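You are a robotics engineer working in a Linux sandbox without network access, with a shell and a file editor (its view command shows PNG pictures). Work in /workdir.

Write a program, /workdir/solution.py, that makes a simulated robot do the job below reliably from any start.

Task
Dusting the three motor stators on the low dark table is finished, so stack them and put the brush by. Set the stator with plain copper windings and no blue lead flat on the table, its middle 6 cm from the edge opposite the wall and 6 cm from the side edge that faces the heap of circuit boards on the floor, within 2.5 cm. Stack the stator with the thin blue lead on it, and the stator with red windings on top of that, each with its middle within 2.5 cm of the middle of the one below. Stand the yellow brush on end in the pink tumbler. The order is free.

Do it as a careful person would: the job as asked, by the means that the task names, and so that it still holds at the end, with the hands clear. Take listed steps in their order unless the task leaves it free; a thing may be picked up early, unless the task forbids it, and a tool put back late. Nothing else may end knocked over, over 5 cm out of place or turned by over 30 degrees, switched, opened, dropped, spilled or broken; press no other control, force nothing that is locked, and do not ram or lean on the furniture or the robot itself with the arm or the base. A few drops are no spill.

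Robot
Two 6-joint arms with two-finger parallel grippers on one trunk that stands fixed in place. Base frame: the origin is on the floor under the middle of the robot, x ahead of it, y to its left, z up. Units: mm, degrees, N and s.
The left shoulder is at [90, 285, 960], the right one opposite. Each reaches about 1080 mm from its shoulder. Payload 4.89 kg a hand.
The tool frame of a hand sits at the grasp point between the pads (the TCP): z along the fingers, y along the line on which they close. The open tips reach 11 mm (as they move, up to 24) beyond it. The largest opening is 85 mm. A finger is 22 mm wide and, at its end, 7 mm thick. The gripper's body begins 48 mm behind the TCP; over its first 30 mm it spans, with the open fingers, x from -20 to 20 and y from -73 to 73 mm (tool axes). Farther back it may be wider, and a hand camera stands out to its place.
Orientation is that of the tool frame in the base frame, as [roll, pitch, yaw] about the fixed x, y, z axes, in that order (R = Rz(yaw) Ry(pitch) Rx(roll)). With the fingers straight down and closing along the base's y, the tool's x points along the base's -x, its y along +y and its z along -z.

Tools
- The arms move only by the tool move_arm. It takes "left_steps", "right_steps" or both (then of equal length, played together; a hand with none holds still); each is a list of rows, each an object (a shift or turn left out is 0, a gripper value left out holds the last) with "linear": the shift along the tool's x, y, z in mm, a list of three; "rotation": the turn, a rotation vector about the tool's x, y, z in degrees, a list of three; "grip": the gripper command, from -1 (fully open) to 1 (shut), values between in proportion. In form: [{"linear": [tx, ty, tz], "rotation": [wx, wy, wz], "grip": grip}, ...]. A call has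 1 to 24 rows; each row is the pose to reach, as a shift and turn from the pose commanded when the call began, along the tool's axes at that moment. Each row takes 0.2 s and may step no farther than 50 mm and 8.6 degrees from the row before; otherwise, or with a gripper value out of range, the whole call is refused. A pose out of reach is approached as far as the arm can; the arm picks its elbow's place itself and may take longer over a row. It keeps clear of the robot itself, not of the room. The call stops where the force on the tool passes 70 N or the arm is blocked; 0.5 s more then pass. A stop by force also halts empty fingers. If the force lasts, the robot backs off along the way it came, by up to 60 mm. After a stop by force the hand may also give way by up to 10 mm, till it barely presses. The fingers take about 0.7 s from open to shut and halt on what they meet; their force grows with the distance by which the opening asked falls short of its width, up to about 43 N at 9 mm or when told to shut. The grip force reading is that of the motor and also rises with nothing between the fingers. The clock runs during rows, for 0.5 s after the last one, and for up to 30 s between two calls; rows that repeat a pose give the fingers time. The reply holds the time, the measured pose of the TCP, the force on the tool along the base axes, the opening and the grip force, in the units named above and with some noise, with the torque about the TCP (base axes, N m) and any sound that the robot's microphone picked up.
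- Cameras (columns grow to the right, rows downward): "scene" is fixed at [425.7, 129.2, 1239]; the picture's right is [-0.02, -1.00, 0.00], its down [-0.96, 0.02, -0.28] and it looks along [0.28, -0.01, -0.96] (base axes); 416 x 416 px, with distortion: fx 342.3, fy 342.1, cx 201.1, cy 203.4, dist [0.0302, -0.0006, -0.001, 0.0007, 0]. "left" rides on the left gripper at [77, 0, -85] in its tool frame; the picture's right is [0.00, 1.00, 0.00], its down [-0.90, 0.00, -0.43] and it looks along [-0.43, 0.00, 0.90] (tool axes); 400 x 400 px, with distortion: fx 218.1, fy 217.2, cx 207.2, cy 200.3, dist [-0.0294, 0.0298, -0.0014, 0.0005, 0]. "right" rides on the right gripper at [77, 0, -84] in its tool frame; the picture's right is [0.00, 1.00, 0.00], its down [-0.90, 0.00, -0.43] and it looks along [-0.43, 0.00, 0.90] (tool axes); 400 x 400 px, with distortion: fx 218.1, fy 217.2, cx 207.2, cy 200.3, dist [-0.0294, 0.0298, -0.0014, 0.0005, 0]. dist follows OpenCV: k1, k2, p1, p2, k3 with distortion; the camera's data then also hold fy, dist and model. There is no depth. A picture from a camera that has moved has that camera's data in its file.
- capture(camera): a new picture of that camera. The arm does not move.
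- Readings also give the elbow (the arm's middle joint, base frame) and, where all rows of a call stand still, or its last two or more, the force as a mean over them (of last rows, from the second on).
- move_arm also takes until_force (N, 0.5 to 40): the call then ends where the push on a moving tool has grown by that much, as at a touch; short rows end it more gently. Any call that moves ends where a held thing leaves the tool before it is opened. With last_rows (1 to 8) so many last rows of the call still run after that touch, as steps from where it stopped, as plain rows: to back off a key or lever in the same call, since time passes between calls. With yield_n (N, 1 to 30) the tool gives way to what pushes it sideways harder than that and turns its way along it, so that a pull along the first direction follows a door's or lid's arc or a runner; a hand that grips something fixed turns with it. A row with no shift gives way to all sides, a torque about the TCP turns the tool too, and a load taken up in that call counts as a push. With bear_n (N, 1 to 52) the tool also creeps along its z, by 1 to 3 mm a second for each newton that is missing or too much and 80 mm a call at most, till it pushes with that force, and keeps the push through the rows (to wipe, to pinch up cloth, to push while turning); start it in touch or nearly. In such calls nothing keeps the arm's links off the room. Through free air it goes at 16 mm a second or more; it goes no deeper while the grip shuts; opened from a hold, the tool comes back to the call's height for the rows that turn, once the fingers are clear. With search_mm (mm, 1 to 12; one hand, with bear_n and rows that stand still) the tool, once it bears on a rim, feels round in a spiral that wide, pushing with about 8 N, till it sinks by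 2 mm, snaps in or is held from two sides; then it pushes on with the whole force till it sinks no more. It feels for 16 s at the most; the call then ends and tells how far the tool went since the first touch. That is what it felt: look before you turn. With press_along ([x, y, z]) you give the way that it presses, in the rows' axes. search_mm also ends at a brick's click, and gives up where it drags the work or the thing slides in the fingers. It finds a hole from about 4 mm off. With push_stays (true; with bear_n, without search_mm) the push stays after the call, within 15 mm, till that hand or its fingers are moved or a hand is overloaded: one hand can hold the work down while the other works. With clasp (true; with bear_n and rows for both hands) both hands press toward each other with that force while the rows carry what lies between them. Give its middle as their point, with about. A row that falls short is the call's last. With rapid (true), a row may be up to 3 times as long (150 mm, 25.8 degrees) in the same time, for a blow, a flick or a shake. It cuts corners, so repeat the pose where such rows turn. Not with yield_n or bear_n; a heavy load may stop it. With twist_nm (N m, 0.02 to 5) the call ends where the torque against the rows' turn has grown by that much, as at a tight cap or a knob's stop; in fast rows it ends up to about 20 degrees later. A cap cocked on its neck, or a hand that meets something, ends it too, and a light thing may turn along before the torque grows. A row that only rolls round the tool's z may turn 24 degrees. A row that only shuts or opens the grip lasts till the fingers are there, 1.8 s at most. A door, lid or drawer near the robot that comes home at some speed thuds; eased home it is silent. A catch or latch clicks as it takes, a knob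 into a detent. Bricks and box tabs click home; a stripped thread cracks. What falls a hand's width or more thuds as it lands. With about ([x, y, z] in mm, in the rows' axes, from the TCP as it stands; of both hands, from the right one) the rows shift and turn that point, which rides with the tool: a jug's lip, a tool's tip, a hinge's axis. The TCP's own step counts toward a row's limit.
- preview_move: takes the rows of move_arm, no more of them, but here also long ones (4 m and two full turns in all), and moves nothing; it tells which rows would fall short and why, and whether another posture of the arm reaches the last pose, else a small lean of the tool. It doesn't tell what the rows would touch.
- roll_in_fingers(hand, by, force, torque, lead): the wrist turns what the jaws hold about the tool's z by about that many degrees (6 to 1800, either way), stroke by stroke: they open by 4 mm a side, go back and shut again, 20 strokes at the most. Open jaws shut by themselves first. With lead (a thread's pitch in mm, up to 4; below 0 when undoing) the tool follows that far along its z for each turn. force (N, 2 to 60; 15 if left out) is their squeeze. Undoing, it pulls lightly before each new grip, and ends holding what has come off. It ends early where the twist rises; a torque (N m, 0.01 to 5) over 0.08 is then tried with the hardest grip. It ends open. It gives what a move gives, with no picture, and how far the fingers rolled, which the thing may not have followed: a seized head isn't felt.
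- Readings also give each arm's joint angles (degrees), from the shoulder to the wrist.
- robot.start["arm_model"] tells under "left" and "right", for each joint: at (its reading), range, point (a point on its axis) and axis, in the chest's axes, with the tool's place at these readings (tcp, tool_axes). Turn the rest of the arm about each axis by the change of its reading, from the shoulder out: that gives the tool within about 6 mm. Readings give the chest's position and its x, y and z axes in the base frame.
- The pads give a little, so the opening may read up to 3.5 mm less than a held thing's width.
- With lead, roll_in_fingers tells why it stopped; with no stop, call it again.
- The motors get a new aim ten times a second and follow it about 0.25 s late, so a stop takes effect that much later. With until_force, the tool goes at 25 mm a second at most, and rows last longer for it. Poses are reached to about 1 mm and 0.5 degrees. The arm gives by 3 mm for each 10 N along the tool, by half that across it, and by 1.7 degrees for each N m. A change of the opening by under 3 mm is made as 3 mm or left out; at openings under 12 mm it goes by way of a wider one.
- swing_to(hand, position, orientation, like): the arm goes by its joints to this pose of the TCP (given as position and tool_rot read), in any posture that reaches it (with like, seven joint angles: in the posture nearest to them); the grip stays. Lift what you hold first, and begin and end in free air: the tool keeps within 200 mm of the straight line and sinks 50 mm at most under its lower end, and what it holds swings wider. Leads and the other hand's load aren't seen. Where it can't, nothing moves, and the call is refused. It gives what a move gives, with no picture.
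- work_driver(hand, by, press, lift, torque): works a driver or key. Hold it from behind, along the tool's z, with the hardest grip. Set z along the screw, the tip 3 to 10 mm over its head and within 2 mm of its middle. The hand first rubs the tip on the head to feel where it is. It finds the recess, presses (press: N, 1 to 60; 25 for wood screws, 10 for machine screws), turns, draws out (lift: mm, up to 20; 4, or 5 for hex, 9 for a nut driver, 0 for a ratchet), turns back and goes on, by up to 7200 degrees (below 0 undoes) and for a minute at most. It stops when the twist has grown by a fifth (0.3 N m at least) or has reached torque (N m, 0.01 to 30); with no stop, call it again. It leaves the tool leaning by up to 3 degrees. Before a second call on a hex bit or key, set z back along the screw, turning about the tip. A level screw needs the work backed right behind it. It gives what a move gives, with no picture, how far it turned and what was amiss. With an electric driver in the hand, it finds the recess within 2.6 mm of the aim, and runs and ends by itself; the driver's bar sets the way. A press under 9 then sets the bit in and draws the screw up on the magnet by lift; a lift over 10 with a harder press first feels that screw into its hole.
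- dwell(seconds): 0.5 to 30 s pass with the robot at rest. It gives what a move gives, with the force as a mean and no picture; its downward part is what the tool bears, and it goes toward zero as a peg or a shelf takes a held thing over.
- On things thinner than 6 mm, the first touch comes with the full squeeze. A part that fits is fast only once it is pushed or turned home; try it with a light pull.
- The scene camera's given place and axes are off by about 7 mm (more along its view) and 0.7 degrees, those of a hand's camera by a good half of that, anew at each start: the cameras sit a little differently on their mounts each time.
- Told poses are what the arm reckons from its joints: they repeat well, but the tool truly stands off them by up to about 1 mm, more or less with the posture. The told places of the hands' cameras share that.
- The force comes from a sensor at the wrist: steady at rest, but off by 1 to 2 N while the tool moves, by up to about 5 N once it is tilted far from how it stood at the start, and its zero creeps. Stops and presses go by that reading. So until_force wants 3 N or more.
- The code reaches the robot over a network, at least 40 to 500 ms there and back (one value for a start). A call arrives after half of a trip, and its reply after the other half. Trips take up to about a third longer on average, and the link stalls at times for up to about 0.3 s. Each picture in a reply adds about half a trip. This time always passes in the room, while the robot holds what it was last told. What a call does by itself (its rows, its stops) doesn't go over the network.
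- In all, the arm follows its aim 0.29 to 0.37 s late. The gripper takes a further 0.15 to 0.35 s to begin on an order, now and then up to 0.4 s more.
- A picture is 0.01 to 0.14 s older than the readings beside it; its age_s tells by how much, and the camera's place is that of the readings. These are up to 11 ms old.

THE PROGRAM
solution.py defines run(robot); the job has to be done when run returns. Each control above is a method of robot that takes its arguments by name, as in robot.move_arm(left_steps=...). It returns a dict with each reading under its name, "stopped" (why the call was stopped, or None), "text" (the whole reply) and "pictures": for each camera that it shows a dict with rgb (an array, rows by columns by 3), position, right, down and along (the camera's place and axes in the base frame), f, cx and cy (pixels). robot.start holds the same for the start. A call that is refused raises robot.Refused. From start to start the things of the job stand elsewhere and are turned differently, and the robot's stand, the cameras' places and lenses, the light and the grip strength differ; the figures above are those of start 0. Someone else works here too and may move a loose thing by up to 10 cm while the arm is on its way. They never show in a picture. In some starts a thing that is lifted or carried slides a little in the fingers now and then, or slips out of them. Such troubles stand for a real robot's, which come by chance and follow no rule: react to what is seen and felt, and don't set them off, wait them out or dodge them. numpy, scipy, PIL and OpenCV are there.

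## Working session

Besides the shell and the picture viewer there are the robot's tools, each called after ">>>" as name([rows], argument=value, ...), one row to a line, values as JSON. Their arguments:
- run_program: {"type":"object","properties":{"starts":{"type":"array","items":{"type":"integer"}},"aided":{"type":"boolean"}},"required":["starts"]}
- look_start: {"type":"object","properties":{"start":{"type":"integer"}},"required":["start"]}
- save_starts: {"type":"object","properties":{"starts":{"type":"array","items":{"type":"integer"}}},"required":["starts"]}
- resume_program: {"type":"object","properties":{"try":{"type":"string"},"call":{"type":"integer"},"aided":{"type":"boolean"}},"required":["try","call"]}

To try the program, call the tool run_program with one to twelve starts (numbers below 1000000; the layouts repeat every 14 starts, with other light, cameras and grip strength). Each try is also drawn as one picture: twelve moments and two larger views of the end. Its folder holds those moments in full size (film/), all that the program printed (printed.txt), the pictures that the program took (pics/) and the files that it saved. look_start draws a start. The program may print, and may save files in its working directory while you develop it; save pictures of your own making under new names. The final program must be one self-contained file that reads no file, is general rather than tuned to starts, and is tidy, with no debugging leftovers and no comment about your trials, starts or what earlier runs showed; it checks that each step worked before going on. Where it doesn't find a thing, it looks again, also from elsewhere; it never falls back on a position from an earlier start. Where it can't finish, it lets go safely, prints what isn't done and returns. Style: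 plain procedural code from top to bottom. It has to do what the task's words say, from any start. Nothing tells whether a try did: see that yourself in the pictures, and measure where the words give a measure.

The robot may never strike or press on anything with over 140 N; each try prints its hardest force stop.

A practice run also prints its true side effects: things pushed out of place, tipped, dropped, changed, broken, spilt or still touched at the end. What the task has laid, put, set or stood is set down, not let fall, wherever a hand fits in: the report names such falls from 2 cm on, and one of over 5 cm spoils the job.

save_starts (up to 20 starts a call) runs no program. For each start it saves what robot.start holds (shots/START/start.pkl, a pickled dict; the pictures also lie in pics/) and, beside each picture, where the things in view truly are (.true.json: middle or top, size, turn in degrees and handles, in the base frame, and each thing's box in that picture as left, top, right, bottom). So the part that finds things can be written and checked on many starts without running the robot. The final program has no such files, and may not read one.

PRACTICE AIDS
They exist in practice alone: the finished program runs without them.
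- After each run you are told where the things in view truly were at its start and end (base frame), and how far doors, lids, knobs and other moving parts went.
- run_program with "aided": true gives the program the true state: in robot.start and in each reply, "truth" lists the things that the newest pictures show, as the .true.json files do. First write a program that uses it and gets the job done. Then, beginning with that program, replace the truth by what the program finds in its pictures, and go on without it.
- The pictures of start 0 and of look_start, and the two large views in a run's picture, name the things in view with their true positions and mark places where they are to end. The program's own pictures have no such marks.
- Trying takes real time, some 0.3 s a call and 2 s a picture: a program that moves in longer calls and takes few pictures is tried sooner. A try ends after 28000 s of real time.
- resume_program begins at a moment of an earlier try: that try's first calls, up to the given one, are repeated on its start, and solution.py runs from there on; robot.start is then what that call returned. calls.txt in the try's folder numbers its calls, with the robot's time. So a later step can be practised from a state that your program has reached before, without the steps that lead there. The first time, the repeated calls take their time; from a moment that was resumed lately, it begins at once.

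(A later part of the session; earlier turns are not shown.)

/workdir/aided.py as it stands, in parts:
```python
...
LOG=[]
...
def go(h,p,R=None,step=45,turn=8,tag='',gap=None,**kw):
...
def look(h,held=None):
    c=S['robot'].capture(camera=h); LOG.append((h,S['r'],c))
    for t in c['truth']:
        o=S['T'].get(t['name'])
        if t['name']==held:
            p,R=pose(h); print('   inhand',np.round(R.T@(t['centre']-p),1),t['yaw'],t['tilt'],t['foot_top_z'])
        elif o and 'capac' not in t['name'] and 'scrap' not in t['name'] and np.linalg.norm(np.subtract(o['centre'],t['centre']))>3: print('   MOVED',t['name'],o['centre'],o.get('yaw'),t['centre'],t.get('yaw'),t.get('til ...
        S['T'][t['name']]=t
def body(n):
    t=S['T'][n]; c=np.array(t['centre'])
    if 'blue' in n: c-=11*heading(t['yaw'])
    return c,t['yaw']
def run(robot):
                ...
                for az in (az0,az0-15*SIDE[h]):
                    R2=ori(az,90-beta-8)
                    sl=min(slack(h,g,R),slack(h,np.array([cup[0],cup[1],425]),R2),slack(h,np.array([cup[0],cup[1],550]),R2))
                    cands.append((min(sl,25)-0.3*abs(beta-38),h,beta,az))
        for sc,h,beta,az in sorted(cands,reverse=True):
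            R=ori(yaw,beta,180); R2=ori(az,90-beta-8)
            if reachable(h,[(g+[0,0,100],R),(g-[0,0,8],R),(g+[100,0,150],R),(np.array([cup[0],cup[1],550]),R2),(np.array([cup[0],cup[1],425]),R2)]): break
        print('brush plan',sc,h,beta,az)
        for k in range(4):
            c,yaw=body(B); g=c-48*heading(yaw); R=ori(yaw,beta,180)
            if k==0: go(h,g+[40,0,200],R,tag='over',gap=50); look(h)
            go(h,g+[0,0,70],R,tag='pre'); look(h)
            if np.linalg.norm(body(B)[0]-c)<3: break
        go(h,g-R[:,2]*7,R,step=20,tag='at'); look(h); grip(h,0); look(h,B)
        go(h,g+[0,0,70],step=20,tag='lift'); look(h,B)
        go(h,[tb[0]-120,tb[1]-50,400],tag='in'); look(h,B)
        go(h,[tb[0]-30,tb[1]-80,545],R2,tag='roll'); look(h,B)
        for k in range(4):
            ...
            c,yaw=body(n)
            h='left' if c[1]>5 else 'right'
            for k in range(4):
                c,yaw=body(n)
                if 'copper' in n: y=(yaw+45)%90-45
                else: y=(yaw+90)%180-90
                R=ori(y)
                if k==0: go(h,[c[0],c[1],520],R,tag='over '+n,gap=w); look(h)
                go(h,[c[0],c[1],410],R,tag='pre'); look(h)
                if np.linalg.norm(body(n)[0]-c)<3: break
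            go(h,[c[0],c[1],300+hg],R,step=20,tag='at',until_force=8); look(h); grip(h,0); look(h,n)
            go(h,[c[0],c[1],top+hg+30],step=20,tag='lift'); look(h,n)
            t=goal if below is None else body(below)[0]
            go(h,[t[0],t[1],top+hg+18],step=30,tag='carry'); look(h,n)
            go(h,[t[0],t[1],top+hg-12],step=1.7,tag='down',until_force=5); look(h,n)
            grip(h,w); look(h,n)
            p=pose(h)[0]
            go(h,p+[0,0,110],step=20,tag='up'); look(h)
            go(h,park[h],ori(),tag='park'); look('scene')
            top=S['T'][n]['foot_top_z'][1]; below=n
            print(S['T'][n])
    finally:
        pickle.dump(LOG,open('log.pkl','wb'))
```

>>> run_program(starts=[1,2,3,4,5,6], aided=true)

```text
start 1: the program ran to its end; ended at 145 s after 93 calls; force stops 0; side effects: none; picture: runs/006_start1/film.png
truly, at the start (base frame, mm): copper stator middle [632.0, 16.0, 326.0], turned 124.0 degrees; low table middle [732.0, 140.0, 150.0], turned -90.0 degrees; stator with a blue lead middle [737.0, 1.0, 324.0], turned -98.0 degrees; red stator middle [725.0, 221.0, 319.0], turned -128.0 degrees; yellow brush middle [544.0, 133.0, 305.0], turned 12.0 degrees; pink tumbler middle [868.0, -30.0, 349.0], turned -10.0 degrees; plastic lever middle [668.0, 288.0, 303.0], turned 7.0 degrees; small red screwdriver middle [724.0, 308.0, 306.0], turned 8.0 degrees; brown screwdriver middle [716.0, 161.0, 313.0], turned -32.0 degrees; yellow screwdriver middle [788.0, 228.0, 309.0], turned -45.0 degrees; white capacitor middle [608.0, 182.0, 303.0], turned -82.0 degrees; small dark blue capacitor middle [648.0, 177.0, 305.0], turned -20.0 degrees; pale blue box capacitor middle [633.0, 181.0, 302.0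], turned -38.0 degrees; small dark blue capacitor middle [625.0, 173.0, 303.0], turned -15.0 degrees; small black capacitor middle [627.0, 165.0, 303.0], turned 7.0 degrees; ceramic resistor middle [657.0, 168.0, 302.0], turned 2.0 degrees
truly, at the end (base frame, mm): copper stator middle [594.0, -3.0, 326.0], turned 124.0 degrees; low table middle [732.0, 140.0, 150.0], turned -90.0 degrees; stator with a blue lead middle [593.0, -15.0, 372.0], turned -98.0 degrees; red stator middle [596.0, -4.0, 413.0], turned -128.0 degrees; yellow brush middle [880.0, -42.0, 381.0], turned 136.0 degrees; pink tumbler middle [867.0, -30.0, 349.0], turned -10.0 degrees; plastic lever middle [668.0, 288.0, 303.0], turned 7.0 degrees; small red screwdriver middle [724.0, 308.0, 306.0], turned 8.0 degrees
1] gap 55.9 19.8 ["stopped in row 13 (left hand): the force on the tool changed by as much as was asked; the commanded pose now lies on the row's line, as far along as the tool got"]
   inhand [11.  -0.2 10.1] -98.0 2 [348.0, 399.0]
105.4 grip left [594.5, -3.1, 384.1] [-179.9, 0.1, -98.0] F [0.1, 0.6, -0.4] T [-0.07, 0.0, 0.02] gap 75.6 0.1 []
   inhand [12.  -0.1 12.1] -98.0 1 [348.0, 397.0]
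108.1 up left [594.0, -3.3, 494.5] [-179.9, 0.1, -98.0] F [0.7, 0.4, -0.3] T [-0.04, 0.11, 0.0] gap 76.0 0.0 []
112.1 park left [559.3, 500.3, 648.3] [-179.8, -0.1, -179.7] F [0.3, -0.1, 0.0] T [0.02, 0.04, 0.0] gap 75.6 0.1 []
{'name': 'stator with a blue lead', 'centre': [593.0, -15.0, 372.0], 'size': [81.0, 57.0, 48.0], 'yaw': -98.0, 'tilt': 1, 'foot_top_z': [348.0, 397.0]}
115.2 over red stator left [723.9, 220.5, 520.0] [-179.9, 0.3, -128.3] F [1.4, 0.3, -0.4] T [-0.04, 0.21, 0.01] gap 71.4 0.0 []
117.3 pre left [724.7, 221.2, 409.9] [179.9, -0.3, -127.8] F [-0.3, 0.1, 0.0] T [-0.01, -0.05, 0.01] gap 71.4 0.0 []
122.0 at left [725.4, 220.7, 332.4] [-180.0, 0.1, -127.8] F [0.4, 1.1, -0.4] T [-0.15, 0.06, 0.01] gap 71.4 0.0 []
124.9 grip left [725.4, 220.7, 332.4] [180.0, 0.2, -128.1] F [-0.7, 0.2, 0.0] T [0.01, -0.1, -0.01] gap 55.9 20.3 []
   inhand [ 0.2 -0.9 13.4] -128.0 0 [300.0, 338.0]
127.9 lift left [725.3, 221.1, 458.7] [180.0, 0.1, -128.1] F [0.2, 0.4, -3.6] T [-0.06, 0.03, 0.01] gap 55.9 19.5 []
   inhand [ 0.3  0.2 13.7] -128.0 0 [426.0, 464.0]
131.2 carry left [594.6, -3.7, 447.0] [180.0, 0.2, -128.1] F [0.7, 0.7, -3.5] T [-0.1, 0.11, 0.01] gap 55.9 20.0 []
   inhand [ 0.  -0.5 14. ] -128.0 0 [414.0, 452.0]
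135.4 down left [594.8, -4.0, 426.9] [180.0, 0.2, -128.1] F [0.7, 0.5, -1.6] T [-0.06, 0.09, 0.0] gap 55.9 20.1 ["stopped in row 15 (left hand): the force on the tool changed by as much as was asked; the commanded pose now lies on the row's line, as far along as the tool got"]
   inhand [ 0.7 -0.8 12.9] -128.0 0 [395.0, 433.0]
137.6 grip left [594.9, -4.1, 427.0] [180.0, 0.2, -128.1] F [0.5, 0.7, 1.3] T [-0.1, 0.08, 0.0] gap 73.0 0.1 []
   inhand [-0.7 -0.8 14. ] -128.0 3 [392.0, 433.0]
140.3 up left [594.5, -4.1, 537.4] [180.0, 0.2, -128.1] F [0.7, -0.3, -0.3] T [0.03, 0.1, -0.01] gap 73.0 0.0 []
144.3 park left [560.4, 500.2, 649.0] [-179.6, 0.1, 179.9] F [-0.3, 0.0, -0.5] T [0.0, -0.05, 0.01] gap 73.0 0.0 []
{'name': 'red stator', 'centre': [596.0, -4.0, 413.0], 'size': [56.0, 56.0, 38.0], 'yaw': -128.0, 'tilt': 3, 'foot_top_z': [392.0, 433.0]}

start 2: the program ran to its end; ended at 139 s after 93 calls; force stops 0; side effects: none; picture: runs/006_start2/film.png
truly, at the start (base frame, mm): copper stator middle [645.0, -7.0, 326.0], turned -56.0 degrees; low table middle [732.0, 140.0, 150.0], turned -90.0 degrees; stator with a blue lead middle [737.0, 1.0, 324.0], turned -98.0 degrees; red stator middle [725.0, 221.0, 319.0], turned -128.0 degrees; yellow brush middle [544.0, 133.0, 305.0], turned 12.0 degrees; pink tumbler middle [870.0, -20.0, 349.0], turned -90.0 degrees; brown screwdriver middle [716.0, 161.0, 313.0], turned -32.0 degrees; plastic lever middle [668.0, 288.0, 303.0], turned 7.0 degrees; small dark blue capacitor middle [648.0, 177.0, 305.0], turned -20.0 degrees; pale blue box capacitor middle [633.0, 181.0, 302.0], turned -38.0 degrees; white capacitor middle [608.0, 182.0, 303.0], turned -82.0 degrees; small dark blue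 capacitor middle [625.0, 173.0, 303.0], turned -15.0 degrees; small red screwdriver middle [724.0, 308.0, 306.0], turned 8.0 degrees; yellow screwdriver middle [788.0, 228.0, 309.0], turned -45.0 degrees; ceramic resistor middle [657.0, 168.0, 302.0], turned 2.0 degrees; beige plastic scrap middle [678.0, 156.0, 304.0], turned -70.0 degrees
truly, at the end (base frame, mm): copper stator middle [590.0, 2.0, 326.0], turned -56.0 degrees; low table middle [732.0, 140.0, 150.0], turned -90.0 degrees; stator with a blue lead middle [588.0, -8.0, 372.0], turned -97.0 degrees; red stator middle [590.0, 2.0, 412.0], turned -128.0 degrees; yellow brush middle [883.0, -32.0, 381.0], turned 136.0 degrees; pink tumbler middle [870.0, -20.0, 349.0], turned -90.0 degrees; plastic lever middle [668.0, 288.0, 303.0], turned 7.0 degrees; small red screwdriver middle [724.0, 308.0, 306.0], turned 8.0 degrees
01] gap 56.0 28.0 ["stopped in row 14 (left hand): the force on the tool changed by as much as was asked; the commanded pose now lies on the row's line, as far along as the tool got"]
   inhand [11.2 -0.6  8.1] -98.0 0 [349.0, 398.0]
101.9 grip left [590.2, 2.2, 381.2] [180.0, 0.0, -98.0] F [0.1, 0.5, 0.7] T [-0.06, 0.01, 0.01] gap 76.8 0.0 []
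   inhand [10.4  0.8  9.2] -97.0 0 [348.0, 396.0]
104.5 up left [589.9, 1.9, 491.0] [180.0, 0.0, -98.0] F [0.4, 0.0, -0.3] T [0.02, 0.06, 0.0] gap 76.8 0.1 []
108.3 park left [560.7, 500.5, 649.5] [-179.9, 0.0, -180.0] F [0.3, 0.3, -0.4] T [-0.03, 0.03, -0.01] gap 76.8 0.1 []
{'name': 'stator with a blue lead', 'centre': [588.0, -8.0, 372.0], 'size': [81.0, 57.0, 48.0], 'yaw': -97.0, 'tilt': 0, 'foot_top_z': [348.0, 396.0]}
111.5 over red stator left [724.7, 220.5, 519.6] [179.9, 0.1, -128.1] F [0.1, 0.6, 0.2] T [-0.08, 0.03, 0.0] gap 72.8 0.0 []
113.4 pre left [724.7, 220.7, 409.8] [179.9, 0.1, -128.1] F [0.5, 0.6, 0.7] T [-0.07, 0.08, 0.0] gap 72.8 0.1 []
118.0 at left [725.0, 221.3, 332.3] [-179.8, -0.3, -128.1] F [0.4, 0.9, 0.4] T [-0.12, 0.06, 0.01] gap 72.8 0.1 []
120.6 grip left [725.0, 220.8, 332.4] [-179.9, -0.3, -127.8] F [-0.2, 0.2, 0.7] T [-0.14, 0.02, -0.02] gap 56.0 27.5 []
   inhand [ 0.6 -0.5 13.4] -128.0 0 [300.0, 338.0]
123.4 lift left [725.1, 221.2, 457.7] [-179.9, -0.3, -127.8] F [0.2, 0.5, -3.4] T [-0.07, 0.03, -0.01] gap 56.0 27.5 []
   inhand [ 0.9 -0.6 13.7] -128.0 0 [425.0, 463.0]
126.6 carry left [588.8, 2.9, 446.1] [-179.9, -0.3, -127.8] F [0.6, 0.9, -2.8] T [-0.11, 0.11, 0.0] gap 56.0 27.9 []
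   inhand [ 0.5 -0.7 13.1] -128.0 0 [414.0, 452.0]
130.4 down left [589.4, 3.1, 426.8] [-179.9, -0.3, -127.8] F [0.3, 0.4, -3.1] T [-0.06, 0.05, 0.01] gap 56.0 27.2 ["stopped in row 14 (left hand): the force on the tool changed by as much as was asked; the commanded pose now lies on the row's line, as far along as the tool got"]
   inhand [ 0.4 -1.1 12.8] -128.0 0 [395.0, 433.0]
132.4 grip left [589.5, 3.0, 426.8] [-179.9, -0.3, -127.8] F [0.1, 0.5, 0.0] T [-0.08, 0.03, 0.01] gap 72.8 0.1 []
   inhand [ 0.4 -1.  14.8] -128.0 4 [391.0, 433.0]
134.9 up left [589.7, 3.0, 537.0] [-179.9, -0.3, -127.8] F [0.0, 0.0, -0.5] T [0.0, 0.0, -0.01] gap 72.8 0.0 []
138.8 park left [559.9, 499.9, 650.4] [179.9, 0.3, -180.0] F [0.2, 0.2, 0.3] T [-0.03, 0.03, -0.01] gap 72.8 0.0 []
{'name': 'red stator', 'centre': [590.0, 2.0, 412.0], 'size': [56.0, 56.0, 38.0], 'yaw': -128.0, 'tilt': 4, 'foot_top_z': [391.0, 433.0]}

start 3: the program ran to its end; ended at 147 s after 92 calls; force stops 0; side effects: none; picture: runs/006_start3/film.png
truly, at the start (base frame, mm): copper stator middle [619.0, -70.0, 326.0], turned 93.0 degrees; low table middle [732.0, 90.0, 150.0], turned -90.0 degrees; stator with a blue lead middle [760.0, -66.0, 324.0], turned -2.0 degrees; red stator middle [725.0, 171.0, 319.0], turned -128.0 degrees; yellow brush middle [544.0, 83.0, 305.0], turned 12.0 degrees; pink tumbler middle [870.0, -70.0, 349.0], turned -90.0 degrees; small red screwdriver middle [724.0, 258.0, 306.0], turned 8.0 degrees; adapter cord middle [928.0, -116.0, 391.0]; plastic lever middle [668.0, 238.0, 303.0], turned 7.0 degrees; yellow screwdriver middle [788.0, 178.0, 309.0], turned -45.0 degrees; brown screwdriver middle [716.0, 111.0, 313.0], turned -32.0 degrees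; remote control middle [814.0, 190.0, 311.0], turned -49.0 degrees; small dark blue capacitor middle [648.0, 127.0, 305.0], turned -20.0 degrees; pale blue box capacitor middle [633.0, 131.0, 302.0], turned -38.0 degrees
truly, at the end (base frame, mm): copper stator middle [592.0, -52.0, 326.0], turned 93.0 degrees; low table middle [732.0, 90.0, 150.0], turned -90.0 degrees; stator with a blue lead middle [603.0, -53.0, 373.0], turned -2.0 degrees; red stator middle [592.0, -52.0, 413.0], turned -129.0 degrees; yellow brush middle [883.0, -59.0, 380.0], turned -142.0 degrees; pink tumbler middle [870.0, -70.0, 349.0], turned -90.0 degrees; plastic lever middle [668.0, 238.0, 303.0], turned 7.0 degrees; small red screwdriver middle [724.0, 258.0, 306.0], turned 8.0 degrees
nd): the force on the tool changed by as much as was asked; the commanded pose now lies on the row's line, as far along as the tool got"]
   inhand [-10.9  -0.3   8.9] -2.0 0 [349.0, 397.0]
106.6 grip right [592.1, -52.3, 381.9] [179.7, 0.1, 177.9] F [0.4, 0.3, 0.1] T [-0.04, 0.05, -0.02] gap 76.8 0.0 []
   inhand [-10.9  -0.3   8.9] -2.0 1 [348.0, 398.0]
109.4 up right [592.1, -52.0, 491.9] [179.7, 0.1, 177.9] F [0.1, -0.1, -0.4] T [0.02, 0.01, -0.01] gap 76.8 0.0 []
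112.9 park right [560.9, -400.1, 650.8] [-179.9, 0.1, 179.8] F [0.1, 0.7, -0.2] T [-0.1, 0.0, -0.02] gap 76.8 0.1 []
{'name': 'stator with a blue lead', 'centre': [603.0, -53.0, 373.0], 'size': [81.0, 57.0, 48.0], 'yaw': -2.0, 'tilt': 1, 'foot_top_z': [348.0, 398.0]}
116.6 over red stator left [724.7, 170.9, 519.4] [180.0, 0.1, -127.9] F [-0.2, 0.4, 0.3] T [-0.1, -0.02, -0.02] gap 72.3 0.0 []
118.9 pre left [724.8, 171.6, 411.0] [180.0, 0.1, -127.9] F [-0.2, 0.2, 0.6] T [-0.02, -0.04, 0.0] gap 72.3 0.1 []
123.6 at left [725.2, 170.9, 331.6] [180.0, 0.1, -127.9] F [-0.6, -0.1, 0.3] T [0.0, -0.09, -0.02] gap 72.3 0.0 []
126.6 grip left [725.1, 170.7, 331.7] [180.0, -0.1, -128.2] F [-1.0, 0.7, 0.5] T [-0.05, -0.09, -0.01] gap 56.1 37.8 []
   inhand [-0.2  0.3 12.7] -128.0 0 [300.0, 338.0]
129.6 lift left [725.2, 171.4, 460.0] [180.0, -0.1, -128.2] F [-0.2, 0.1, -3.2] T [-0.04, -0.03, -0.03] gap 56.1 37.6 []
   inhand [ 0.4 -0.1 12. ] -128.0 0 [429.0, 467.0]
133.0 carry left [592.1, -53.3, 448.2] [180.0, -0.1, -128.2] F [-0.2, 0.5, -3.2] T [-0.07, -0.02, -0.03] gap 56.1 37.7 []
   inhand [-0.2  0.3 12.2] -128.0 0 [417.0, 455.0]
137.4 down left [592.2, -52.3, 426.9] [-179.9, -0.2, -128.2] F [0.0, -0.1, -1.3] T [-0.08, -0.03, -0.03] gap 56.1 37.7 ["stopped in row 16 (left hand): the force on the tool changed by as much as was asked; the commanded pose now lies on the row's line, as far along as the tool got"]
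   inhand [-0.8 -0.4 12.9] -128.0 0 [395.0, 433.0]
139.7 grip left [592.3, -52.3, 426.9] [-179.9, -0.2, -128.2] F [-0.3, 0.2, -0.1] T [-0.02, -0.03, -0.02] gap 72.3 0.1 []
   inhand [-0.1  0.4 13.9] -129.0 5 [391.0, 435.0]
142.5 up left [591.9, -52.4, 536.3] [-179.9, -0.2, -128.2] F [-0.2, 0.3, -0.7] T [-0.04, -0.02, -0.02] gap 72.3 0.1 []
146.7 park left [560.0, 499.7, 650.7] [179.9, 0.0, -179.9] F [0.0, 0.1, -0.3] T [-0.01, -0.01, -0.03] gap 72.3 0.0 []
{'name': 'red stator', 'centre': [592.0, -52.0, 413.0], 'size': [56.0, 56.0, 38.0], 'yaw': -129.0, 'tilt': 5, 'foot_top_z': [391.0, 435.0]}

start 4: the program ran to its end; ended at 153 s after 97 calls; force stops 0; side effects: none; picture: runs/006_start4/film.png
truly, at the start (base frame, mm): copper stator middle [633.0, 17.0, 326.0], turned 105.0 degrees; low table middle [732.0, 140.0, 150.0], turned -90.0 degrees; stator with a blue lead middle [737.0, 1.0, 324.0], turned -98.0 degrees; red stator middle [725.0, 221.0, 319.0], turned -128.0 degrees; yellow brush middle [544.0, 133.0, 305.0], turned 12.0 degrees; pink tumbler middle [870.0, -20.0, 349.0], turned -90.0 degrees; brown screwdriver middle [716.0, 161.0, 313.0], turned -32.0 degrees; plastic lever middle [668.0, 288.0, 303.0], turned 7.0 degrees; white capacitor middle [608.0, 182.0, 303.0], turned -82.0 degrees; pale blue box capacitor middle [633.0, 181.0, 302.0], turned -38.0 degrees; small red screwdriver middle [724.0, 308.0, 306.0], turned 8.0 degrees; ceramic resistor middle [657.0, 168.0, 302.0], turned 2.0 degrees; yellow screwdriver middle [788.0, 228.0, 309.0], turned -45.0 degrees; beige plastic scrap middle [678.0, 156.0, 304.0], turned -70.0 degrees; remote control middle [814.0, 240.0, 311.0], turned -49.0 degrees; white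 plastic scrap middle [562.0, 41.0, 301.0], turned -80.0 degrees
truly, at the end (base frame, mm): copper stator middle [593.0, -1.0, 326.0], turned 105.0 degrees; low table middle [732.0, 140.0, 150.0], turned -90.0 degrees; stator with a blue lead middle [592.0, -12.0, 373.0], turned -96.0 degrees; red stator middle [595.0, 0.0, 413.0], turned -128.0 degrees; yellow brush middle [883.0, -31.0, 380.0], turned 135.0 degrees; pink tumbler middle [870.0, -20.0, 349.0], turned -90.0 degrees; plastic lever middle [668.0, 288.0, 303.0], turned 7.0 degrees; small red screwdriver middle [724.0, 308.0, 306.0], turned 8.0 degrees
n row 14 (left hand): the force on the tool changed by as much as was asked; the commanded pose now lies on the row's line, as far along as the tool got"]
   inhand [10.9  0.1  8. ] -96.0 0 [349.0, 397.0]
112.5 grip left [593.2, -1.1, 381.0] [-180.0, -0.1, -95.9] F [0.0, 1.3, 1.1] T [-0.17, 0.02, 0.01] gap 76.4 0.2 []
   inhand [11.   0.1  8. ] -96.0 1 [348.0, 398.0]
115.2 up left [593.1, -0.9, 490.8] [-180.0, -0.1, -95.9] F [0.4, 1.5, 0.0] T [-0.21, 0.06, 0.0] gap 76.4 0.2 []
119.3 park left [562.1, 500.4, 649.9] [180.0, 0.1, -180.0] F [-0.8, 0.2, 0.3] T [-0.05, -0.11, -0.04] gap 76.4 0.1 []
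{'name': 'stator with a blue lead', 'centre': [592.0, -12.0, 373.0], 'size': [81.0, 57.0, 48.0], 'yaw': -96.0, 'tilt': 1, 'foot_top_z': [348.0, 398.0]}
122.5 over red stator left [723.6, 219.7, 520.1] [179.9, -0.3, -128.2] F [-1.4, 1.4, -0.1] T [-0.18, -0.21, -0.01] gap 72.6 0.0 []
124.7 pre left [725.7, 222.0, 409.9] [179.9, -0.3, -128.2] F [-0.4, 1.4, 0.6] T [-0.22, -0.04, -0.01] gap 72.6 0.1 []
129.4 at left [725.4, 221.2, 331.3] [179.9, 0.1, -127.9] F [-0.8, 1.2, 0.1] T [-0.17, -0.12, -0.03] gap 72.6 0.1 []
132.5 grip left [725.8, 221.2, 331.7] [-179.9, 0.1, -127.9] F [-1.1, 1.0, 0.6] T [-0.09, -0.07, -0.02] gap 55.9 29.4 []
   inhand [ 0.7  0.5 12.7] -128.0 0 [300.0, 338.0]
135.5 lift left [724.2, 220.6, 460.1] [-179.9, 0.1, -127.9] F [-0.2, 1.2, -2.5] T [-0.18, -0.03, -0.03] gap 55.9 29.5 []
   inhand [ 0.4  1.2 13.1] -128.0 0 [428.0, 466.0]
138.9 carry left [593.3, -1.3, 446.6] [180.0, 0.2, -127.9] F [-0.4, 0.7, -3.6] T [-0.07, -0.05, -0.02] gap 55.9 30.4 []
   inhand [-0.   0.4 12.6] -128.0 0 [415.0, 453.0]
143.2 down left [593.6, -1.3, 426.8] [180.0, 0.2, -127.8] F [-0.4, 0.5, -2.5] T [-0.08, -0.09, 0.0] gap 55.9 30.4 ["stopped in row 15 (left hand): the force on the tool changed by as much as was asked; the commanded pose now lies on the row's line, as far along as the tool got"]
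   inhand [ 0.2  0.7 12.8] -128.0 0 [395.0, 433.0]
145.5 grip left [593.6, -1.4, 426.9] [180.0, 0.2, -127.8] F [-0.9, 0.7, -0.1] T [-0.1, -0.12, -0.01] gap 73.0 0.0 []
   inhand [-1.9 -0.2 13.9] -128.0 4 [392.0, 434.0]
148.3 up left [593.0, -1.5, 536.8] [180.0, 0.2, -127.8] F [0.0, 1.1, 0.3] T [-0.16, 0.01, -0.03] gap 73.0 0.1 []
152.4 park left [559.5, 500.2, 650.4] [179.9, 0.3, -179.9] F [-1.0, 0.1, -0.5] T [-0.01, -0.15, -0.03] gap 73.0 0.0 []
{'name': 'red stator', 'centre': [595.0, 0.0, 413.0], 'size': [56.0, 56.0, 38.0], 'yaw': -128.0, 'tilt': 4, 'foot_top_z': [392.0, 434.0]}

start 5: the program ran to its end; ended at 167 s after 95 calls; force stops 0; side effects: none; picture: runs/006_start5/film.png
truly, at the start (base frame, mm): copper stator middle [567.0, -17.0, 326.0], turned 151.0 degrees; low table middle [682.0, 140.0, 150.0], turned -90.0 degrees; stator with a blue lead middle [687.0, 1.0, 324.0], turned -98.0 degrees; red stator middle [675.0, 221.0, 319.0], turned -128.0 degrees; yellow brush middle [494.0, 133.0, 305.0], turned 12.0 degrees; pink tumbler middle [820.0, -20.0, 349.0], turned -90.0 degrees; plastic lever middle [618.0, 288.0, 303.0], turned 7.0 degrees; brown screwdriver middle [666.0, 161.0, 313.0], turned -32.0 degrees; small red screwdriver middle [674.0, 308.0, 306.0], turned 8.0 degrees; yellow screwdriver middle [738.0, 228.0, 309.0], turned -45.0 degrees; small dark blue capacitor middle [598.0, 177.0, 305.0], turned -20.0 degrees; white capacitor middle [558.0, 182.0, 303.0], turned -82.0 degrees; pale blue box capacitor middle [583.0, 181.0, 302.0], turned -38.0 degrees; small dark blue capacitor middle [575.0, 173.0, 303.0], turned -15.0 degrees; small black capacitor middle [577.0, 165.0, 303.0], turned 7.0 degrees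; ceramic resistor middle [607.0, 168.0, 302.0], turned 2.0 degrees
truly, at the end (base frame, mm): copper stator middle [542.0, 0.0, 326.0], turned 151.0 degrees; low table middle [682.0, 140.0, 150.0], turned -90.0 degrees; stator with a blue lead middle [540.0, -11.0, 373.0], turned -98.0 degrees; red stator middle [542.0, 1.0, 413.0], turned -128.0 degrees; yellow brush middle [835.0, -28.0, 380.0], turned 150.0 degrees; pink tumbler middle [820.0, -20.0, 349.0], turned -90.0 degrees; small red screwdriver middle [674.0, 308.0, 306.0], turned 8.0 degrees; plastic lever middle [618.0, 288.0, 303.0], turned 7.0 degrees; yellow screwdriver middle [738.0, 228.0, 309.0], turned -45.0 degrees
 ["stopped in row 15 (left hand): the force on the tool changed by as much as was asked; the commanded pose now lies on the row's line, as far along as the tool got"]
   inhand [11.7  0.2  8.3] -98.0 0 [349.0, 397.0]
121.5 grip left [541.7, 0.5, 381.3] [-180.0, 0.0, -97.6] F [-0.1, 0.4, -0.3] T [-0.08, -0.02, -0.01] gap 76.8 0.0 []
   inhand [11.6  0.2  8.3] -98.0 1 [348.0, 398.0]
124.7 up left [542.0, 0.6, 491.5] [-180.0, 0.0, -97.6] F [-0.2, 0.2, -0.4] T [-0.04, -0.04, -0.02] gap 76.8 0.0 []
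129.1 park left [562.2, 499.8, 650.4] [-179.9, -0.3, 179.9] F [0.1, -0.2, -0.1] T [0.01, 0.01, -0.01] gap 76.8 0.1 []
{'name': 'stator with a blue lead', 'centre': [540.0, -11.0, 373.0], 'size': [81.0, 57.0, 48.0], 'yaw': -98.0, 'tilt': 1, 'foot_top_z': [348.0, 398.0]}
132.8 over red stator left [674.6, 220.9, 518.8] [180.0, 0.5, -128.0] F [0.3, 0.5, -0.3] T [-0.09, 0.05, 0.0] gap 72.8 0.0 []
135.3 pre left [675.0, 220.4, 410.5] [-179.9, -0.3, -128.1] F [0.6, -0.3, 0.6] T [0.02, 0.08, 0.01] gap 72.8 0.0 []
140.5 at left [675.0, 221.0, 332.3] [-179.9, -0.2, -128.1] F [0.7, 0.3, 0.1] T [-0.07, 0.1, -0.01] gap 72.8 0.1 []
143.7 grip left [675.2, 220.9, 332.5] [-180.0, 0.0, -128.1] F [-0.6, 0.8, 3.0] T [-0.13, 0.05, 0.0] gap 56.0 38.4 []
   inhand [ 0.   0.2 13.5] -128.0 0 [300.0, 338.0]
147.0 lift left [675.1, 221.2, 459.7] [179.9, 0.0, -128.1] F [0.5, 0.3, -3.4] T [-0.06, 0.07, -0.02] gap 56.0 38.2 []
   inhand [ 0.2 -0.1 13.7] -128.0 0 [427.0, 465.0]
150.8 carry left [541.8, -0.7, 448.0] [179.9, 0.0, -128.1] F [-0.3, 0.4, -3.4] T [-0.07, -0.05, -0.01] gap 56.0 38.5 []
   inhand [-0.7  0.3 14. ] -128.0 0 [415.0, 453.0]
155.6 down left [542.1, -0.6, 427.3] [179.9, 0.0, -128.0] F [-0.2, 0.2, -2.2] T [-0.03, -0.05, 0.0] gap 56.0 38.9 ["stopped in row 15 (left hand): the force on the tool changed by as much as was asked; the commanded pose now lies on the row's line, as far along as the tool got"]
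   inhand [-0.4  0.4 13.3] -128.0 0 [395.0, 433.0]
158.3 grip left [542.2, -0.6, 427.4] [179.9, 0.0, -128.1] F [-0.2, 0.0, 0.3] T [-0.01, -0.04, 0.0] gap 72.4 0.1 []
   inhand [-1.1  1.1 14.4] -128.0 3 [392.0, 434.0]
161.5 up left [541.4, 0.1, 537.4] [179.9, 0.0, -128.1] F [0.1, 0.3, -0.3] T [-0.05, 0.02, -0.01] gap 72.4 0.1 []
165.8 park left [559.1, 499.9, 649.5] [-180.0, -0.1, -179.8] F [0.0, -0.2, -0.4] T [0.01, 0.0, -0.01] gap 72.4 0.1 []
{'name': 'red stator', 'centre': [542.0, 1.0, 413.0], 'size': [56.0, 56.0, 38.0], 'yaw': -128.0, 'tilt': 3, 'foot_top_z': [392.0, 434.0]}

start 6: the program ran to its end; ended at 128 s after 95 calls; force stops 0; side effects: none; picture: runs/006_start6/film.png
truly, at the start (base frame, mm): copper stator middle [621.0, -24.0, 326.0], turned -171.0 degrees; low table middle [732.0, 140.0, 150.0], turned -90.0 degrees; stator with a blue lead middle [737.0, 1.0, 324.0], turned -98.0 degrees; red stator middle [725.0, 221.0, 319.0], turned -128.0 degrees; yellow brush middle [544.0, 133.0, 305.0], turned 12.0 degrees; pink tumbler middle [889.0, -20.0, 349.0], turned 69.0 degrees; small red screwdriver middle [724.0, 308.0, 306.0], turned 8.0 degrees; yellow screwdriver middle [788.0, 228.0, 309.0], turned -45.0 degrees; plastic lever middle [668.0, 288.0, 303.0], turned 7.0 degrees; remote control middle [814.0, 240.0, 311.0], turned -49.0 degrees; brown screwdriver middle [716.0, 161.0, 313.0], turned -32.0 degrees; adapter cord middle [928.0, -66.0, 391.0]; small dark blue capacitor middle [648.0, 177.0, 305.0], turned -20.0 degrees; small black capacitor middle [605.0, 197.0, 303.0], turned -80.0 degrees; pale blue box capacitor middle [633.0, 181.0, 302.0], turned -38.0 degrees; white plastic scrap middle [562.0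, 41.0, 301.0], turned -80.0 degrees
truly, at the end (base frame, mm): copper stator middle [597.0, 0.0, 326.0], turned -172.0 degrees; low table middle [732.0, 140.0, 150.0], turned -90.0 degrees; stator with a blue lead middle [723.0, 32.0, 324.0], turned -93.0 degrees; red stator middle [724.0, 44.0, 364.0], turned -128.0 degrees; yellow brush middle [902.0, -32.0, 381.0], turned 137.0 degrees; pink tumbler middle [889.0, -20.0, 349.0], turned 69.0 degrees; plastic lever middle [668.0, 288.0, 303.0], turned 7.0 degrees; small red screwdriver middle [724.0, 308.0, 306.0], turned 8.0 degrees
371.7] [-179.9, 0.0, -98.2] F [-0.2, -1.3, 0.8] T [0.02, 0.03, 0.0] gap 0.0 31.9 []
   inhand [ -50.6 -124.6   47.9] -93.0 0 [300.0, 348.0]
94.1 grip left [592.2, -0.2, 371.5] [180.0, 0.0, -98.1] F [0.2, -0.2, 0.4] T [0.02, 0.04, 0.0] gap 76.0 0.1 []
   MOVED copper stator [592.0, 0.0, 326.0] -170.0 [597.0, 0.0, 326.0] -172.0 0
   inhand [ -50.3 -125.    47.5] -93.0 0 [300.0, 348.0]
96.5 up left [592.1, -0.3, 481.4] [180.0, 0.0, -98.1] F [0.6, -0.6, -0.9] T [0.09, 0.09, -0.02] gap 76.0 0.0 []
100.3 park left [560.4, 500.6, 650.5] [-179.9, 0.0, -179.9] F [0.3, -0.4, -0.5] T [0.04, 0.04, -0.01] gap 76.0 0.1 []
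{'name': 'stator with a blue lead', 'centre': [723.0, 32.0, 324.0], 'size': [81.0, 57.0, 48.0], 'yaw': -93.0, 'tilt': 0, 'foot_top_z': [300.0, 348.0]}
103.2 over red stator left [723.6, 220.4, 519.6] [-180.0, 0.0, -128.1] F [0.2, 0.0, -0.4] T [-0.02, 0.02, 0.0] gap 72.0 0.0 []
105.0 pre left [725.4, 221.4, 410.1] [-180.0, 0.0, -128.1] F [0.2, -0.7, -0.1] T [0.09, 0.03, 0.01] gap 72.0 0.0 []
109.4 at left [724.8, 221.6, 331.7] [-180.0, 0.0, -128.1] F [-0.5, 0.0, -0.2] T [-0.02, -0.07, 0.01] gap 72.0 0.1 []
112.0 grip left [725.0, 221.5, 332.0] [-180.0, 0.0, -128.1] F [-0.6, -0.1, 0.1] T [0.05, -0.04, 0.01] gap 56.0 39.7 []
   inhand [ 0.4 -0.3 13. ] -128.0 0 [300.0, 338.0]
114.1 lift left [725.4, 220.2, 409.7] [-180.0, 0.0, -128.1] F [0.4, -0.4, -3.6] T [0.04, 0.06, -0.01] gap 56.0 39.5 []
   inhand [ 0.4  0.2 12.7] -128.0 0 [378.0, 416.0]
116.5 carry left [723.8, 43.0, 397.6] [-180.0, 0.0, -128.1] F [0.0, 0.1, -3.1] T [-0.03, 0.02, 0.0] gap 56.0 39.8 []
   inhand [-0.1 -0.2 12.6] -128.0 0 [366.0, 404.0]
120.2 down left [723.7, 43.6, 378.5] [-180.0, 0.0, -128.1] F [0.3, 0.0, -2.8] T [-0.02, 0.04, 0.0] gap 56.0 39.6 ["stopped in row 14 (left hand): the force on the tool changed by as much as was asked; the commanded pose now lies on the row's line, as far along as the tool got"]
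   inhand [ 0.3 -0.6 12.5] -128.0 0 [347.0, 385.0]
122.0 grip left [723.7, 43.5, 378.5] [-180.0, 0.0, -128.1] F [0.0, -0.2, 0.2] T [0.02, 0.01, 0.0] gap 72.4 0.1 []
   inhand [-0.6  0.1 14.5] -128.0 3 [343.0, 385.0]
124.4 up left [723.5, 43.5, 488.5] [-180.0, 0.0, -128.1] F [0.2, -0.1, -0.6] T [0.0, 0.03, -0.01] gap 72.4 0.0 []
128.1 park left [558.3, 498.7, 650.7] [-180.0, 0.2, -179.8] F [0.1, -0.5, -0.5] T [0.06, 0.0, -0.01] gap 72.4 0.0 []
{'name': 'red stator', 'centre': [724.0, 44.0, 364.0], 'size': [56.0, 56.0, 38.0], 'yaw': -128.0, 'tilt': 3, 'foot_top_z': [343.0, 385.0]}
```

```bash
cd /workdir; cut -c1-230 runs/006_start6/printed.txt | sed -n 1,80p; for s in 1 2 3 4 5; do echo == $s; grep -E "MOVED|plan|pv|reach|left the|slip|sound" runs/006_start$s/printed.txt | cut -c1-220; done
```

```text
1.9 park left [559.3, 499.6, 650.8] [-179.9, 0.1, -180.0] F [0.2, -0.3, 0.5] T [0.06, 0.01, 0.0] gap 85.2 0.1 []
4.1 park right [559.6, -400.1, 650.5] [179.9, 0.1, 179.9] F [-0.2, 0.2, 0.4] T [-0.01, -0.03, 0.01] gap 85.2 0.1 []
   pv right hand would fall short: row 5 (row 5: the arm would meet the robot's body; short by 44.0 mm and 0.0 degrees; another posture of the arm reaches t
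   pv right hand would fall short: row 5 (row 5: the arm would meet the robot's body; short by 44.0 mm and 0.0 degrees; another posture of the arm reaches t
   pv right hand would fall short: row 5 (row 5: the arm would meet the robot's body; short by 23.0 mm and 0.0 degrees; another posture of the arm reaches t
   pv right hand would fall short: row 5 (row 5: the arm would meet the robot's body; short by 23.0 mm and 0.0 degrees; another posture of the arm reaches t
brush plan -0.37395705302961924 left 45 -42.95757233315817
9.7 over left [539.2, 157.9, 517.5] [167.3, -39.1, 31.7] F [1.0, 0.0, -0.1] T [0.01, 0.1, 0.05] gap 50.4 0.0 []
11.1 over left [537.0, 123.1, 505.7] [179.9, -45.2, 12.1] F [0.3, 0.0, -0.4] T [0.02, 0.01, 0.06] gap 50.4 0.1 []
13.1 pre left [496.9, 122.5, 374.4] [179.9, -45.0, 12.2] F [0.4, -0.5, -0.2] T [0.06, 0.03, 0.11] gap 50.4 0.0 []
15.2 at left [491.6, 122.4, 310.2] [179.9, -45.0, 12.2] F [0.8, -0.1, -0.9] T [0.05, 0.0, 0.1] gap 50.4 0.0 []
17.4 grip left [491.9, 122.3, 310.4] [179.9, -45.0, 12.2] F [1.1, -0.5, -0.5] T [0.07, 0.03, 0.12] gap 16.4 39.8 []
   inhand [33.8  0.5 41.4] 11.0 1 [299.0, 311.0]
19.4 lift left [497.2, 123.0, 374.6] [179.9, -45.0, 12.2] F [0.4, -0.8, -0.6] T [0.11, 0.01, 0.12] gap 16.4 40.2 []
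   inhand [34.2  0.3 42.1] 11.0 1 [363.0, 375.0]
21.2 in left [612.0, 89.1, 400.2] [179.9, -45.0, 12.2] F [0.1, -0.4, -0.5] T [0.05, 0.0, 0.1] gap 16.4 39.5 []
   inhand [33.9  0.3 41.2] 11.0 1 [389.0, 401.0]
26.1 roll left [702.4, 60.3, 544.5] [-179.7, 36.8, 136.9] F [-0.5, -0.5, 0.2] T [0.06, -0.07, 0.08] gap 16.4 39.5 []
   inhand [33.8  0.5 41.5] 134.0 81 [410.0, 571.0]
28.5 over cup left [895.9, -27.0, 548.4] [-179.9, 37.0, 137.1] F [-0.5, -0.4, 0.1] T [0.04, -0.06, 0.09] gap 16.4 39.4 []
   inhand [33.2  0.2 41.8] 134.0 82 [414.0, 575.0]
33.8 in left [890.6, -20.8, 453.0] [-179.9, 37.0, 137.1] F [-0.3, -0.3, 0.3] T [0.06, -0.04, 0.08] gap 16.4 40.2 []
   inhand [33.3  0.3 42.5] 135.0 82 [319.0, 480.0]
37.3 in left [890.9, -21.9, 437.7] [-179.9, 37.0, 137.1] F [-0.3, -0.9, 1.4] T [0.14, -0.02, 0.1] gap 16.4 39.6 ["stopped in row 13 (left hand): the force on the tool changed by as much as was asked; the commanded pose now lies on
   inhand [33.3  0.1 42.1] 135.0 82 [304.0, 465.0]
39.1 grip left [890.9, -21.9, 437.7] [-179.9, 37.0, 137.1] F [-0.3, -0.9, 0.6] T [0.13, -0.01, 0.09] gap 45.2 0.0 []
   inhand [22.1  0.3 54.3] 137.0 69 [304.0, 458.0]
41.3 back left [854.5, 10.7, 501.9] [179.5, 37.0, 136.8] F [-0.3, -0.5, 0.1] T [0.07, -0.05, 0.06] gap 45.2 0.0 []
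{'name': 'yellow brush', 'centre': [902.0, -32.0, 381.0], 'size': [161.0, 31.0, 10.0], 'yaw': 137.0, 'tilt': 69, 'foot_top_z': [304.0, 458.0]}
45.3 park left [560.1, 500.4, 649.0] [-179.9, 0.0, -179.9] F [0.0, -0.2, 0.2] T [0.02, 0.01, 0.0] gap 85.2 0.0 []
48.3 over copper stator right [620.4, -23.7, 520.3] [-179.9, -0.1, -171.1] F [0.2, -1.1, 0.4] T [0.15, 0.01, 0.01] gap 85.2 0.1 []
50.1 pre right [621.3, -24.3, 410.2] [180.0, 0.0, -171.1] F [-0.3, -0.2, 0.8] T [0.04, -0.06, 0.02] gap 85.2 0.1 []
54.4 at right [621.3, -23.5, 332.8] [180.0, 0.0, -171.1] F [-0.2, -0.4, 0.2] T [0.06, -0.03, 0.02] gap 85.2 0.0 []
57.1 grip right [621.3, -23.6, 332.9] [-179.9, 0.0, -170.9] F [0.6, -0.7, 0.5] T [0.07, -0.04, 0.03] gap 62.0 39.5 []
   inhand [ 0.4 -0.3  6.9] -171.0 0 [300.0, 352.0]
58.8 lift right [621.1, -23.8, 362.7] [-179.9, 0.0, -170.9] F [0.1, -0.1, -5.2] T [0.03, -0.01, -0.01] gap 62.0 39.8 []
   inhand [ 0.1 -0.2  6.7] -171.0 0 [330.0, 381.0]
60.5 carry right [591.9, -0.4, 350.9] [-179.9, 0.0, -170.9] F [0.0, -0.5, -5.0] T [0.09, -0.03, 0.01] gap 62.0 39.7 []
   inhand [-0.  -0.6  6.9] -171.0 0 [318.0, 370.0]
64.2 down right [592.2, 0.1, 332.8] [-179.9, 0.0, -170.9] F [0.0, -0.3, -2.2] T [0.02, -0.01, 0.0] gap 62.0 39.6 ["stopped in row 14 (right hand): the force on the tool changed by as much as was asked; the commanded pose now lies 
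   inhand [ 0.2 -0.1  6.8] -171.0 0 [300.0, 352.0]
66.0 grip right [592.2, 0.1, 332.8] [-179.9, 0.0, -170.9] F [-0.4, -0.4, -0.1] T [0.07, -0.08, 0.01] gap 85.2 0.2 []
   inhand [ 0.2 -0.1  6.8] -171.0 0 [300.0, 351.0]
68.4 up right [591.8, -0.5, 442.7] [-179.9, 0.0, -170.9] F [-0.1, 0.1, -0.6] T [0.0, -0.03, 0.0] gap 85.2 0.1 []
71.8 park right [560.2, -401.2, 648.3] [179.5, 0.3, -179.9] F [0.0, 0.1, -0.1] T [0.0, 0.0, 0.0] gap 85.2 0.0 []
{'name': 'copper stator', 'centre': [592.0, 0.0, 326.0], 'size': [67.0, 63.0, 52.0], 'yaw': -171.0, 'tilt': 0, 'foot_top_z': [300.0, 351.0]}
75.5 over stator with a blue lead left [738.6, 12.0, 520.4] [179.8, 0.0, -97.9] F [0.1, 0.0, -0.4] T [0.0, 0.01, 0.01] gap 76.4 0.0 []
77.3 pre left [739.3, 11.7, 410.3] [-179.9, -0.1, -97.9] F [0.4, -0.5, -0.1] T [0.06, 0.05, 0.01] gap 76.4 0.1 []
80.8 at left [738.6, 11.9, 357.9] [179.9, 0.0, -97.9] F [0.1, 0.3, 1.6] T [-0.01, 0.03, -0.02] gap 76.4 0.1 ["stopped in row 4 (left hand): the force on the tool changed by as much as was asked; the commanded pose now lies on the 
   MOVED stator with a blue lead [737.0, 1.0, 324.0] -98.0 [690.0, 36.0, 324.0] -98.0 0
83.0 grip left [740.6, 8.1, 367.4] [-179.5, -0.1, -98.1] F [-4.1, -6.3, 19.6] T [0.06, 0.13, 0.08] gap 0.0 32.7 []
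   inhand [-18.7  17.7  39.2] -96.0 15 [293.0, 363.0]
84.8 lift left [736.8, 16.2, 402.9] [-179.9, 0.0, -98.2] F [0.5, -0.2, -0.2] T [0.03, 0.07, 0.0] gap 0.0 32.5 []
   inhand [-13.7  16.1  78.9] -93.0 0 [300.0, 348.0]
87.0 carry left [591.8, -0.7, 400.5] [-179.9, 0.0, -98.2] F [0.0, -0.4, 0.1] T [0.06, -0.01, 0.01] gap 0.0 32.1 []
   inhand [ -51.1 -125.1   76.7] -93.0 0 [300.0, 348.0]
91.9 down left [592.4, -0.3, 371.7] [-179.9, 0.0, -98.2] F [-0.2, -1.3, 0.8] T [0.02, 0.03, 0.0] gap 0.0 31.9 []
   inhand [ -50.6 -124.6   47.9] -93.0 0 [300.0, 348.0]
94.1 grip left [592.2, -0.2, 371.5] [180.0, 0.0, -98.1] F [0.2, -0.2, 0.4] T [0.02, 0.04, 0.0] gap 76.0 0.1 []
   MOVED copper stator [592.0, 0.0, 326.0] -170.0 [597.0, 0.0, 326.0] -172.0 0
   inhand [ -50.3 -125.    47.5] -93.0 0 [300.0, 348.0]
96.5 up left [592.1, -0.3, 481.4] [180.0, 0.0, -98.1] F [0.6, -0.6, -0.9] T [0.09, 0.09, -0.02] gap 76.0 0.0 []
100.3 park left [560.4, 500.6, 650.5] [-179.9, 0.0, -179.9] F [0.3, -0.4, -0.5] T [0.04, 0.04, -0.01] gap 76.0 0.1 []
{'name': 'stator with a blue lead', 'centre': [723.0, 32.0, 324.0], 'size': [81.0, 57.0, 48.0], 'yaw': -93.0, 'tilt': 0, 'foot_top_z': [300.0, 348.0]}
103.2 over red stator left [723.6, 220.4, 519.6] [-180.0, 0.0, -128.1] F [0.2, 0.0, -0.4] T [-0.02, 0.02, 0.0] gap 72.0 0.0 []
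105.0 pre left [725.4, 221.4, 410.1] [-180.0, 0.0, -128.1] F [0.2, -0.7, -0.1] T [0.09, 0.03, 0.01] gap 72.0 0.0 []
109.4 at left [724.8, 221.6, 331.7] [-180.0, 0.0, -128.1] F [-0.5, 0.0, -0.2] T [-0.02, -0.07, 0.01] gap 72.0 0.1 []
112.0 grip left [725.0, 221.5, 332.0] [-180.0, 0.0, -128.1] F [-0.6, -0.1, 0.1] T [0.05, -0.04, 0.01] gap 56.0 39.7 []
   inhand [ 0.4 -0.3 13. ] -128.0 0 [300.0, 338.0]
114.1 lift left [725.4, 220.2, 409.7] [-180.0, 0.0, -128.1] F [0.4, -0.4, -3.6] T [0.04, 0.06, -0.01] gap 56.0 39.5 []
   inhand [ 0.4  0.2 12.7] -128.0 0 [378.0, 416.0]
116.5 carry left [723.8, 43.0, 397.6] [-180.0, 0.0, -128.1] F [0.0, 0.1, -3.1] T [-0.03, 0.02, 0.0] gap 56.0 39.8 []
   inhand [-0.1 -0.2 12.6] -128.0 0 [366.0, 404.0]
120.2 down left [723.7, 43.6, 378.5] [-180.0, 0.0, -128.1] F [0.3, 0.0, -2.8] T [-0.02, 0.04, 0.0] gap 56.0 39.6 ["stopped in row 14 (left hand): the force on the tool changed by as much as was asked; the commanded pose now lies o
   inhand [ 0.3 -0.6 12.5] -128.0 0 [347.0, 385.0]
122.0 grip left [723.7, 43.5, 378.5] [-180.0, 0.0, -128.1] F [0.0, -0.2, 0.2] T [0.02, 0.01, 0.0] gap 72.4 0.1 []
   inhand [-0.6  0.1 14.5] -128.0 3 [343.0, 385.0]
124.4 up left [723.5, 43.5, 488.5] [-180.0, 0.0, -128.1] F [0.2, -0.1, -0.6] T [0.0, 0.03, -0.01] gap 72.4 0.0 []
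128.1 park left [558.3, 498.7, 650.7] [-180.0, 0.2, -179.8] F [0.1, -0.5, -0.5] T [0.06, 0.0, -0.01] gap 72.4 0.0 []
{'name': 'red stator', 'centre': [724.0, 44.0, 364.0], 'size': [56.0, 56.0, 38.0], 'yaw': -128.0, 'tilt': 3, 'foot_top_z': [343.0, 385.0]}
== 1
   pv right hand would fall short: row 5 (row 5: the arm would meet the robot's body; short by 23.0 mm and 0.0 degrees; another posture of the arm reaches t
   pv right hand would fall short: row 5 (row 5: the arm would meet the robot's body; short by 23.0 mm and 0.0 degrees; another posture of the arm reaches t
brush plan 9.400560681999787 left 40 -44.11477607812451
== 2
   pv right hand would fall short: row 5 (row 5: the arm would meet the robot's body; short by 23.0 mm and 0.0 degrees; another posture of the arm reaches t
   pv right hand would fall short: row 5 (row 5: the arm would meet the robot's body; short by 23.0 mm and 0.0 degrees; another posture of the arm reaches t
brush plan 12.130708089139569 left 40 -43.511246294108744
== 3
brush plan 22.285607775607026 right 35 38.369113163482076
== 4
   pv right hand would fall short: row 5 (row 5: the arm would meet the robot's body; short by 23.0 mm and 0.0 degrees; another posture of the arm reaches t
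   pv right hand would fall short: row 5 (row 5: the arm would meet the robot's body; short by 23.0 mm and 0.0 degrees; another posture of the arm reaches t
brush plan 12.130708089139569 left 40 -43.511246294108744
   MOVED stator with a blue lead [737.0, 1.0, 324.0] -98.0 [683.0, 67.0, 324.0] -96.0 0
   MOVED stator with a blue lead [683.0, 67.0, 324.0] -96.0 [677.0, 74.0, 324.0] -96.0 0
== 5
   pv right hand would fall short: row 5 (row 5: the arm would meet the robot's body; short by 27.0 mm and 0.0 degrees; another posture of the arm reaches t
   pv right hand would fall short: row 5 (row 5: the arm would meet the robot's body; short by 27.0 mm and 0.0 degrees; another posture of the arm reaches t
   pv right hand would fall short: row 5 (row 5: the arm would meet the robot's body; short by 9.0 mm and 0.0 degrees; another posture of the arm reaches th
   pv right hand would fall short: row 5 (row 5: the arm would meet the robot's body; short by 9.0 mm and 0.0 degrees; another posture of the arm reaches th
brush plan 19.321150868546717 left 35 -30.068582821862446
```

```bash
cd /workdir; python3 - <<'E'
s=open('aided.py').read()
s=s.replace("S={}\n","S={}\nimport builtins\n_f=open('trace.txt','w')\ndef print(*a): builtins.print(*a,file=_f,flush=True)\n",1)
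s=s.replace("""                go(h,[c[0],c[1],410],R,tag='pre'); look(h)
""","""                go(h,[c[0],c[1],440],R,tag='pre'); look(h)
                if np.linalg.norm(body(n)[0]-c)>3: continue
                go(h,[c[0],c[1],400],R,tag='pre'); look(h)
                if np.linalg.norm(body(n)[0]-c)>3: continue
                go(h,[c[0],c[1],300+H+20],R,tag='pre'); look(h)
""").replace("for k in range(4):\n                c,yaw=body(n)","for k in range(6):\n                c,yaw=body(n)").replace("        pickle.dump(LOG,open('log.pkl','wb'))","        pickle.dump(LOG,open('log.pkl','wb'))")
open('aided.py','w').write(s)
E
cp aided.py solution.py
```

```text
(no output)
```

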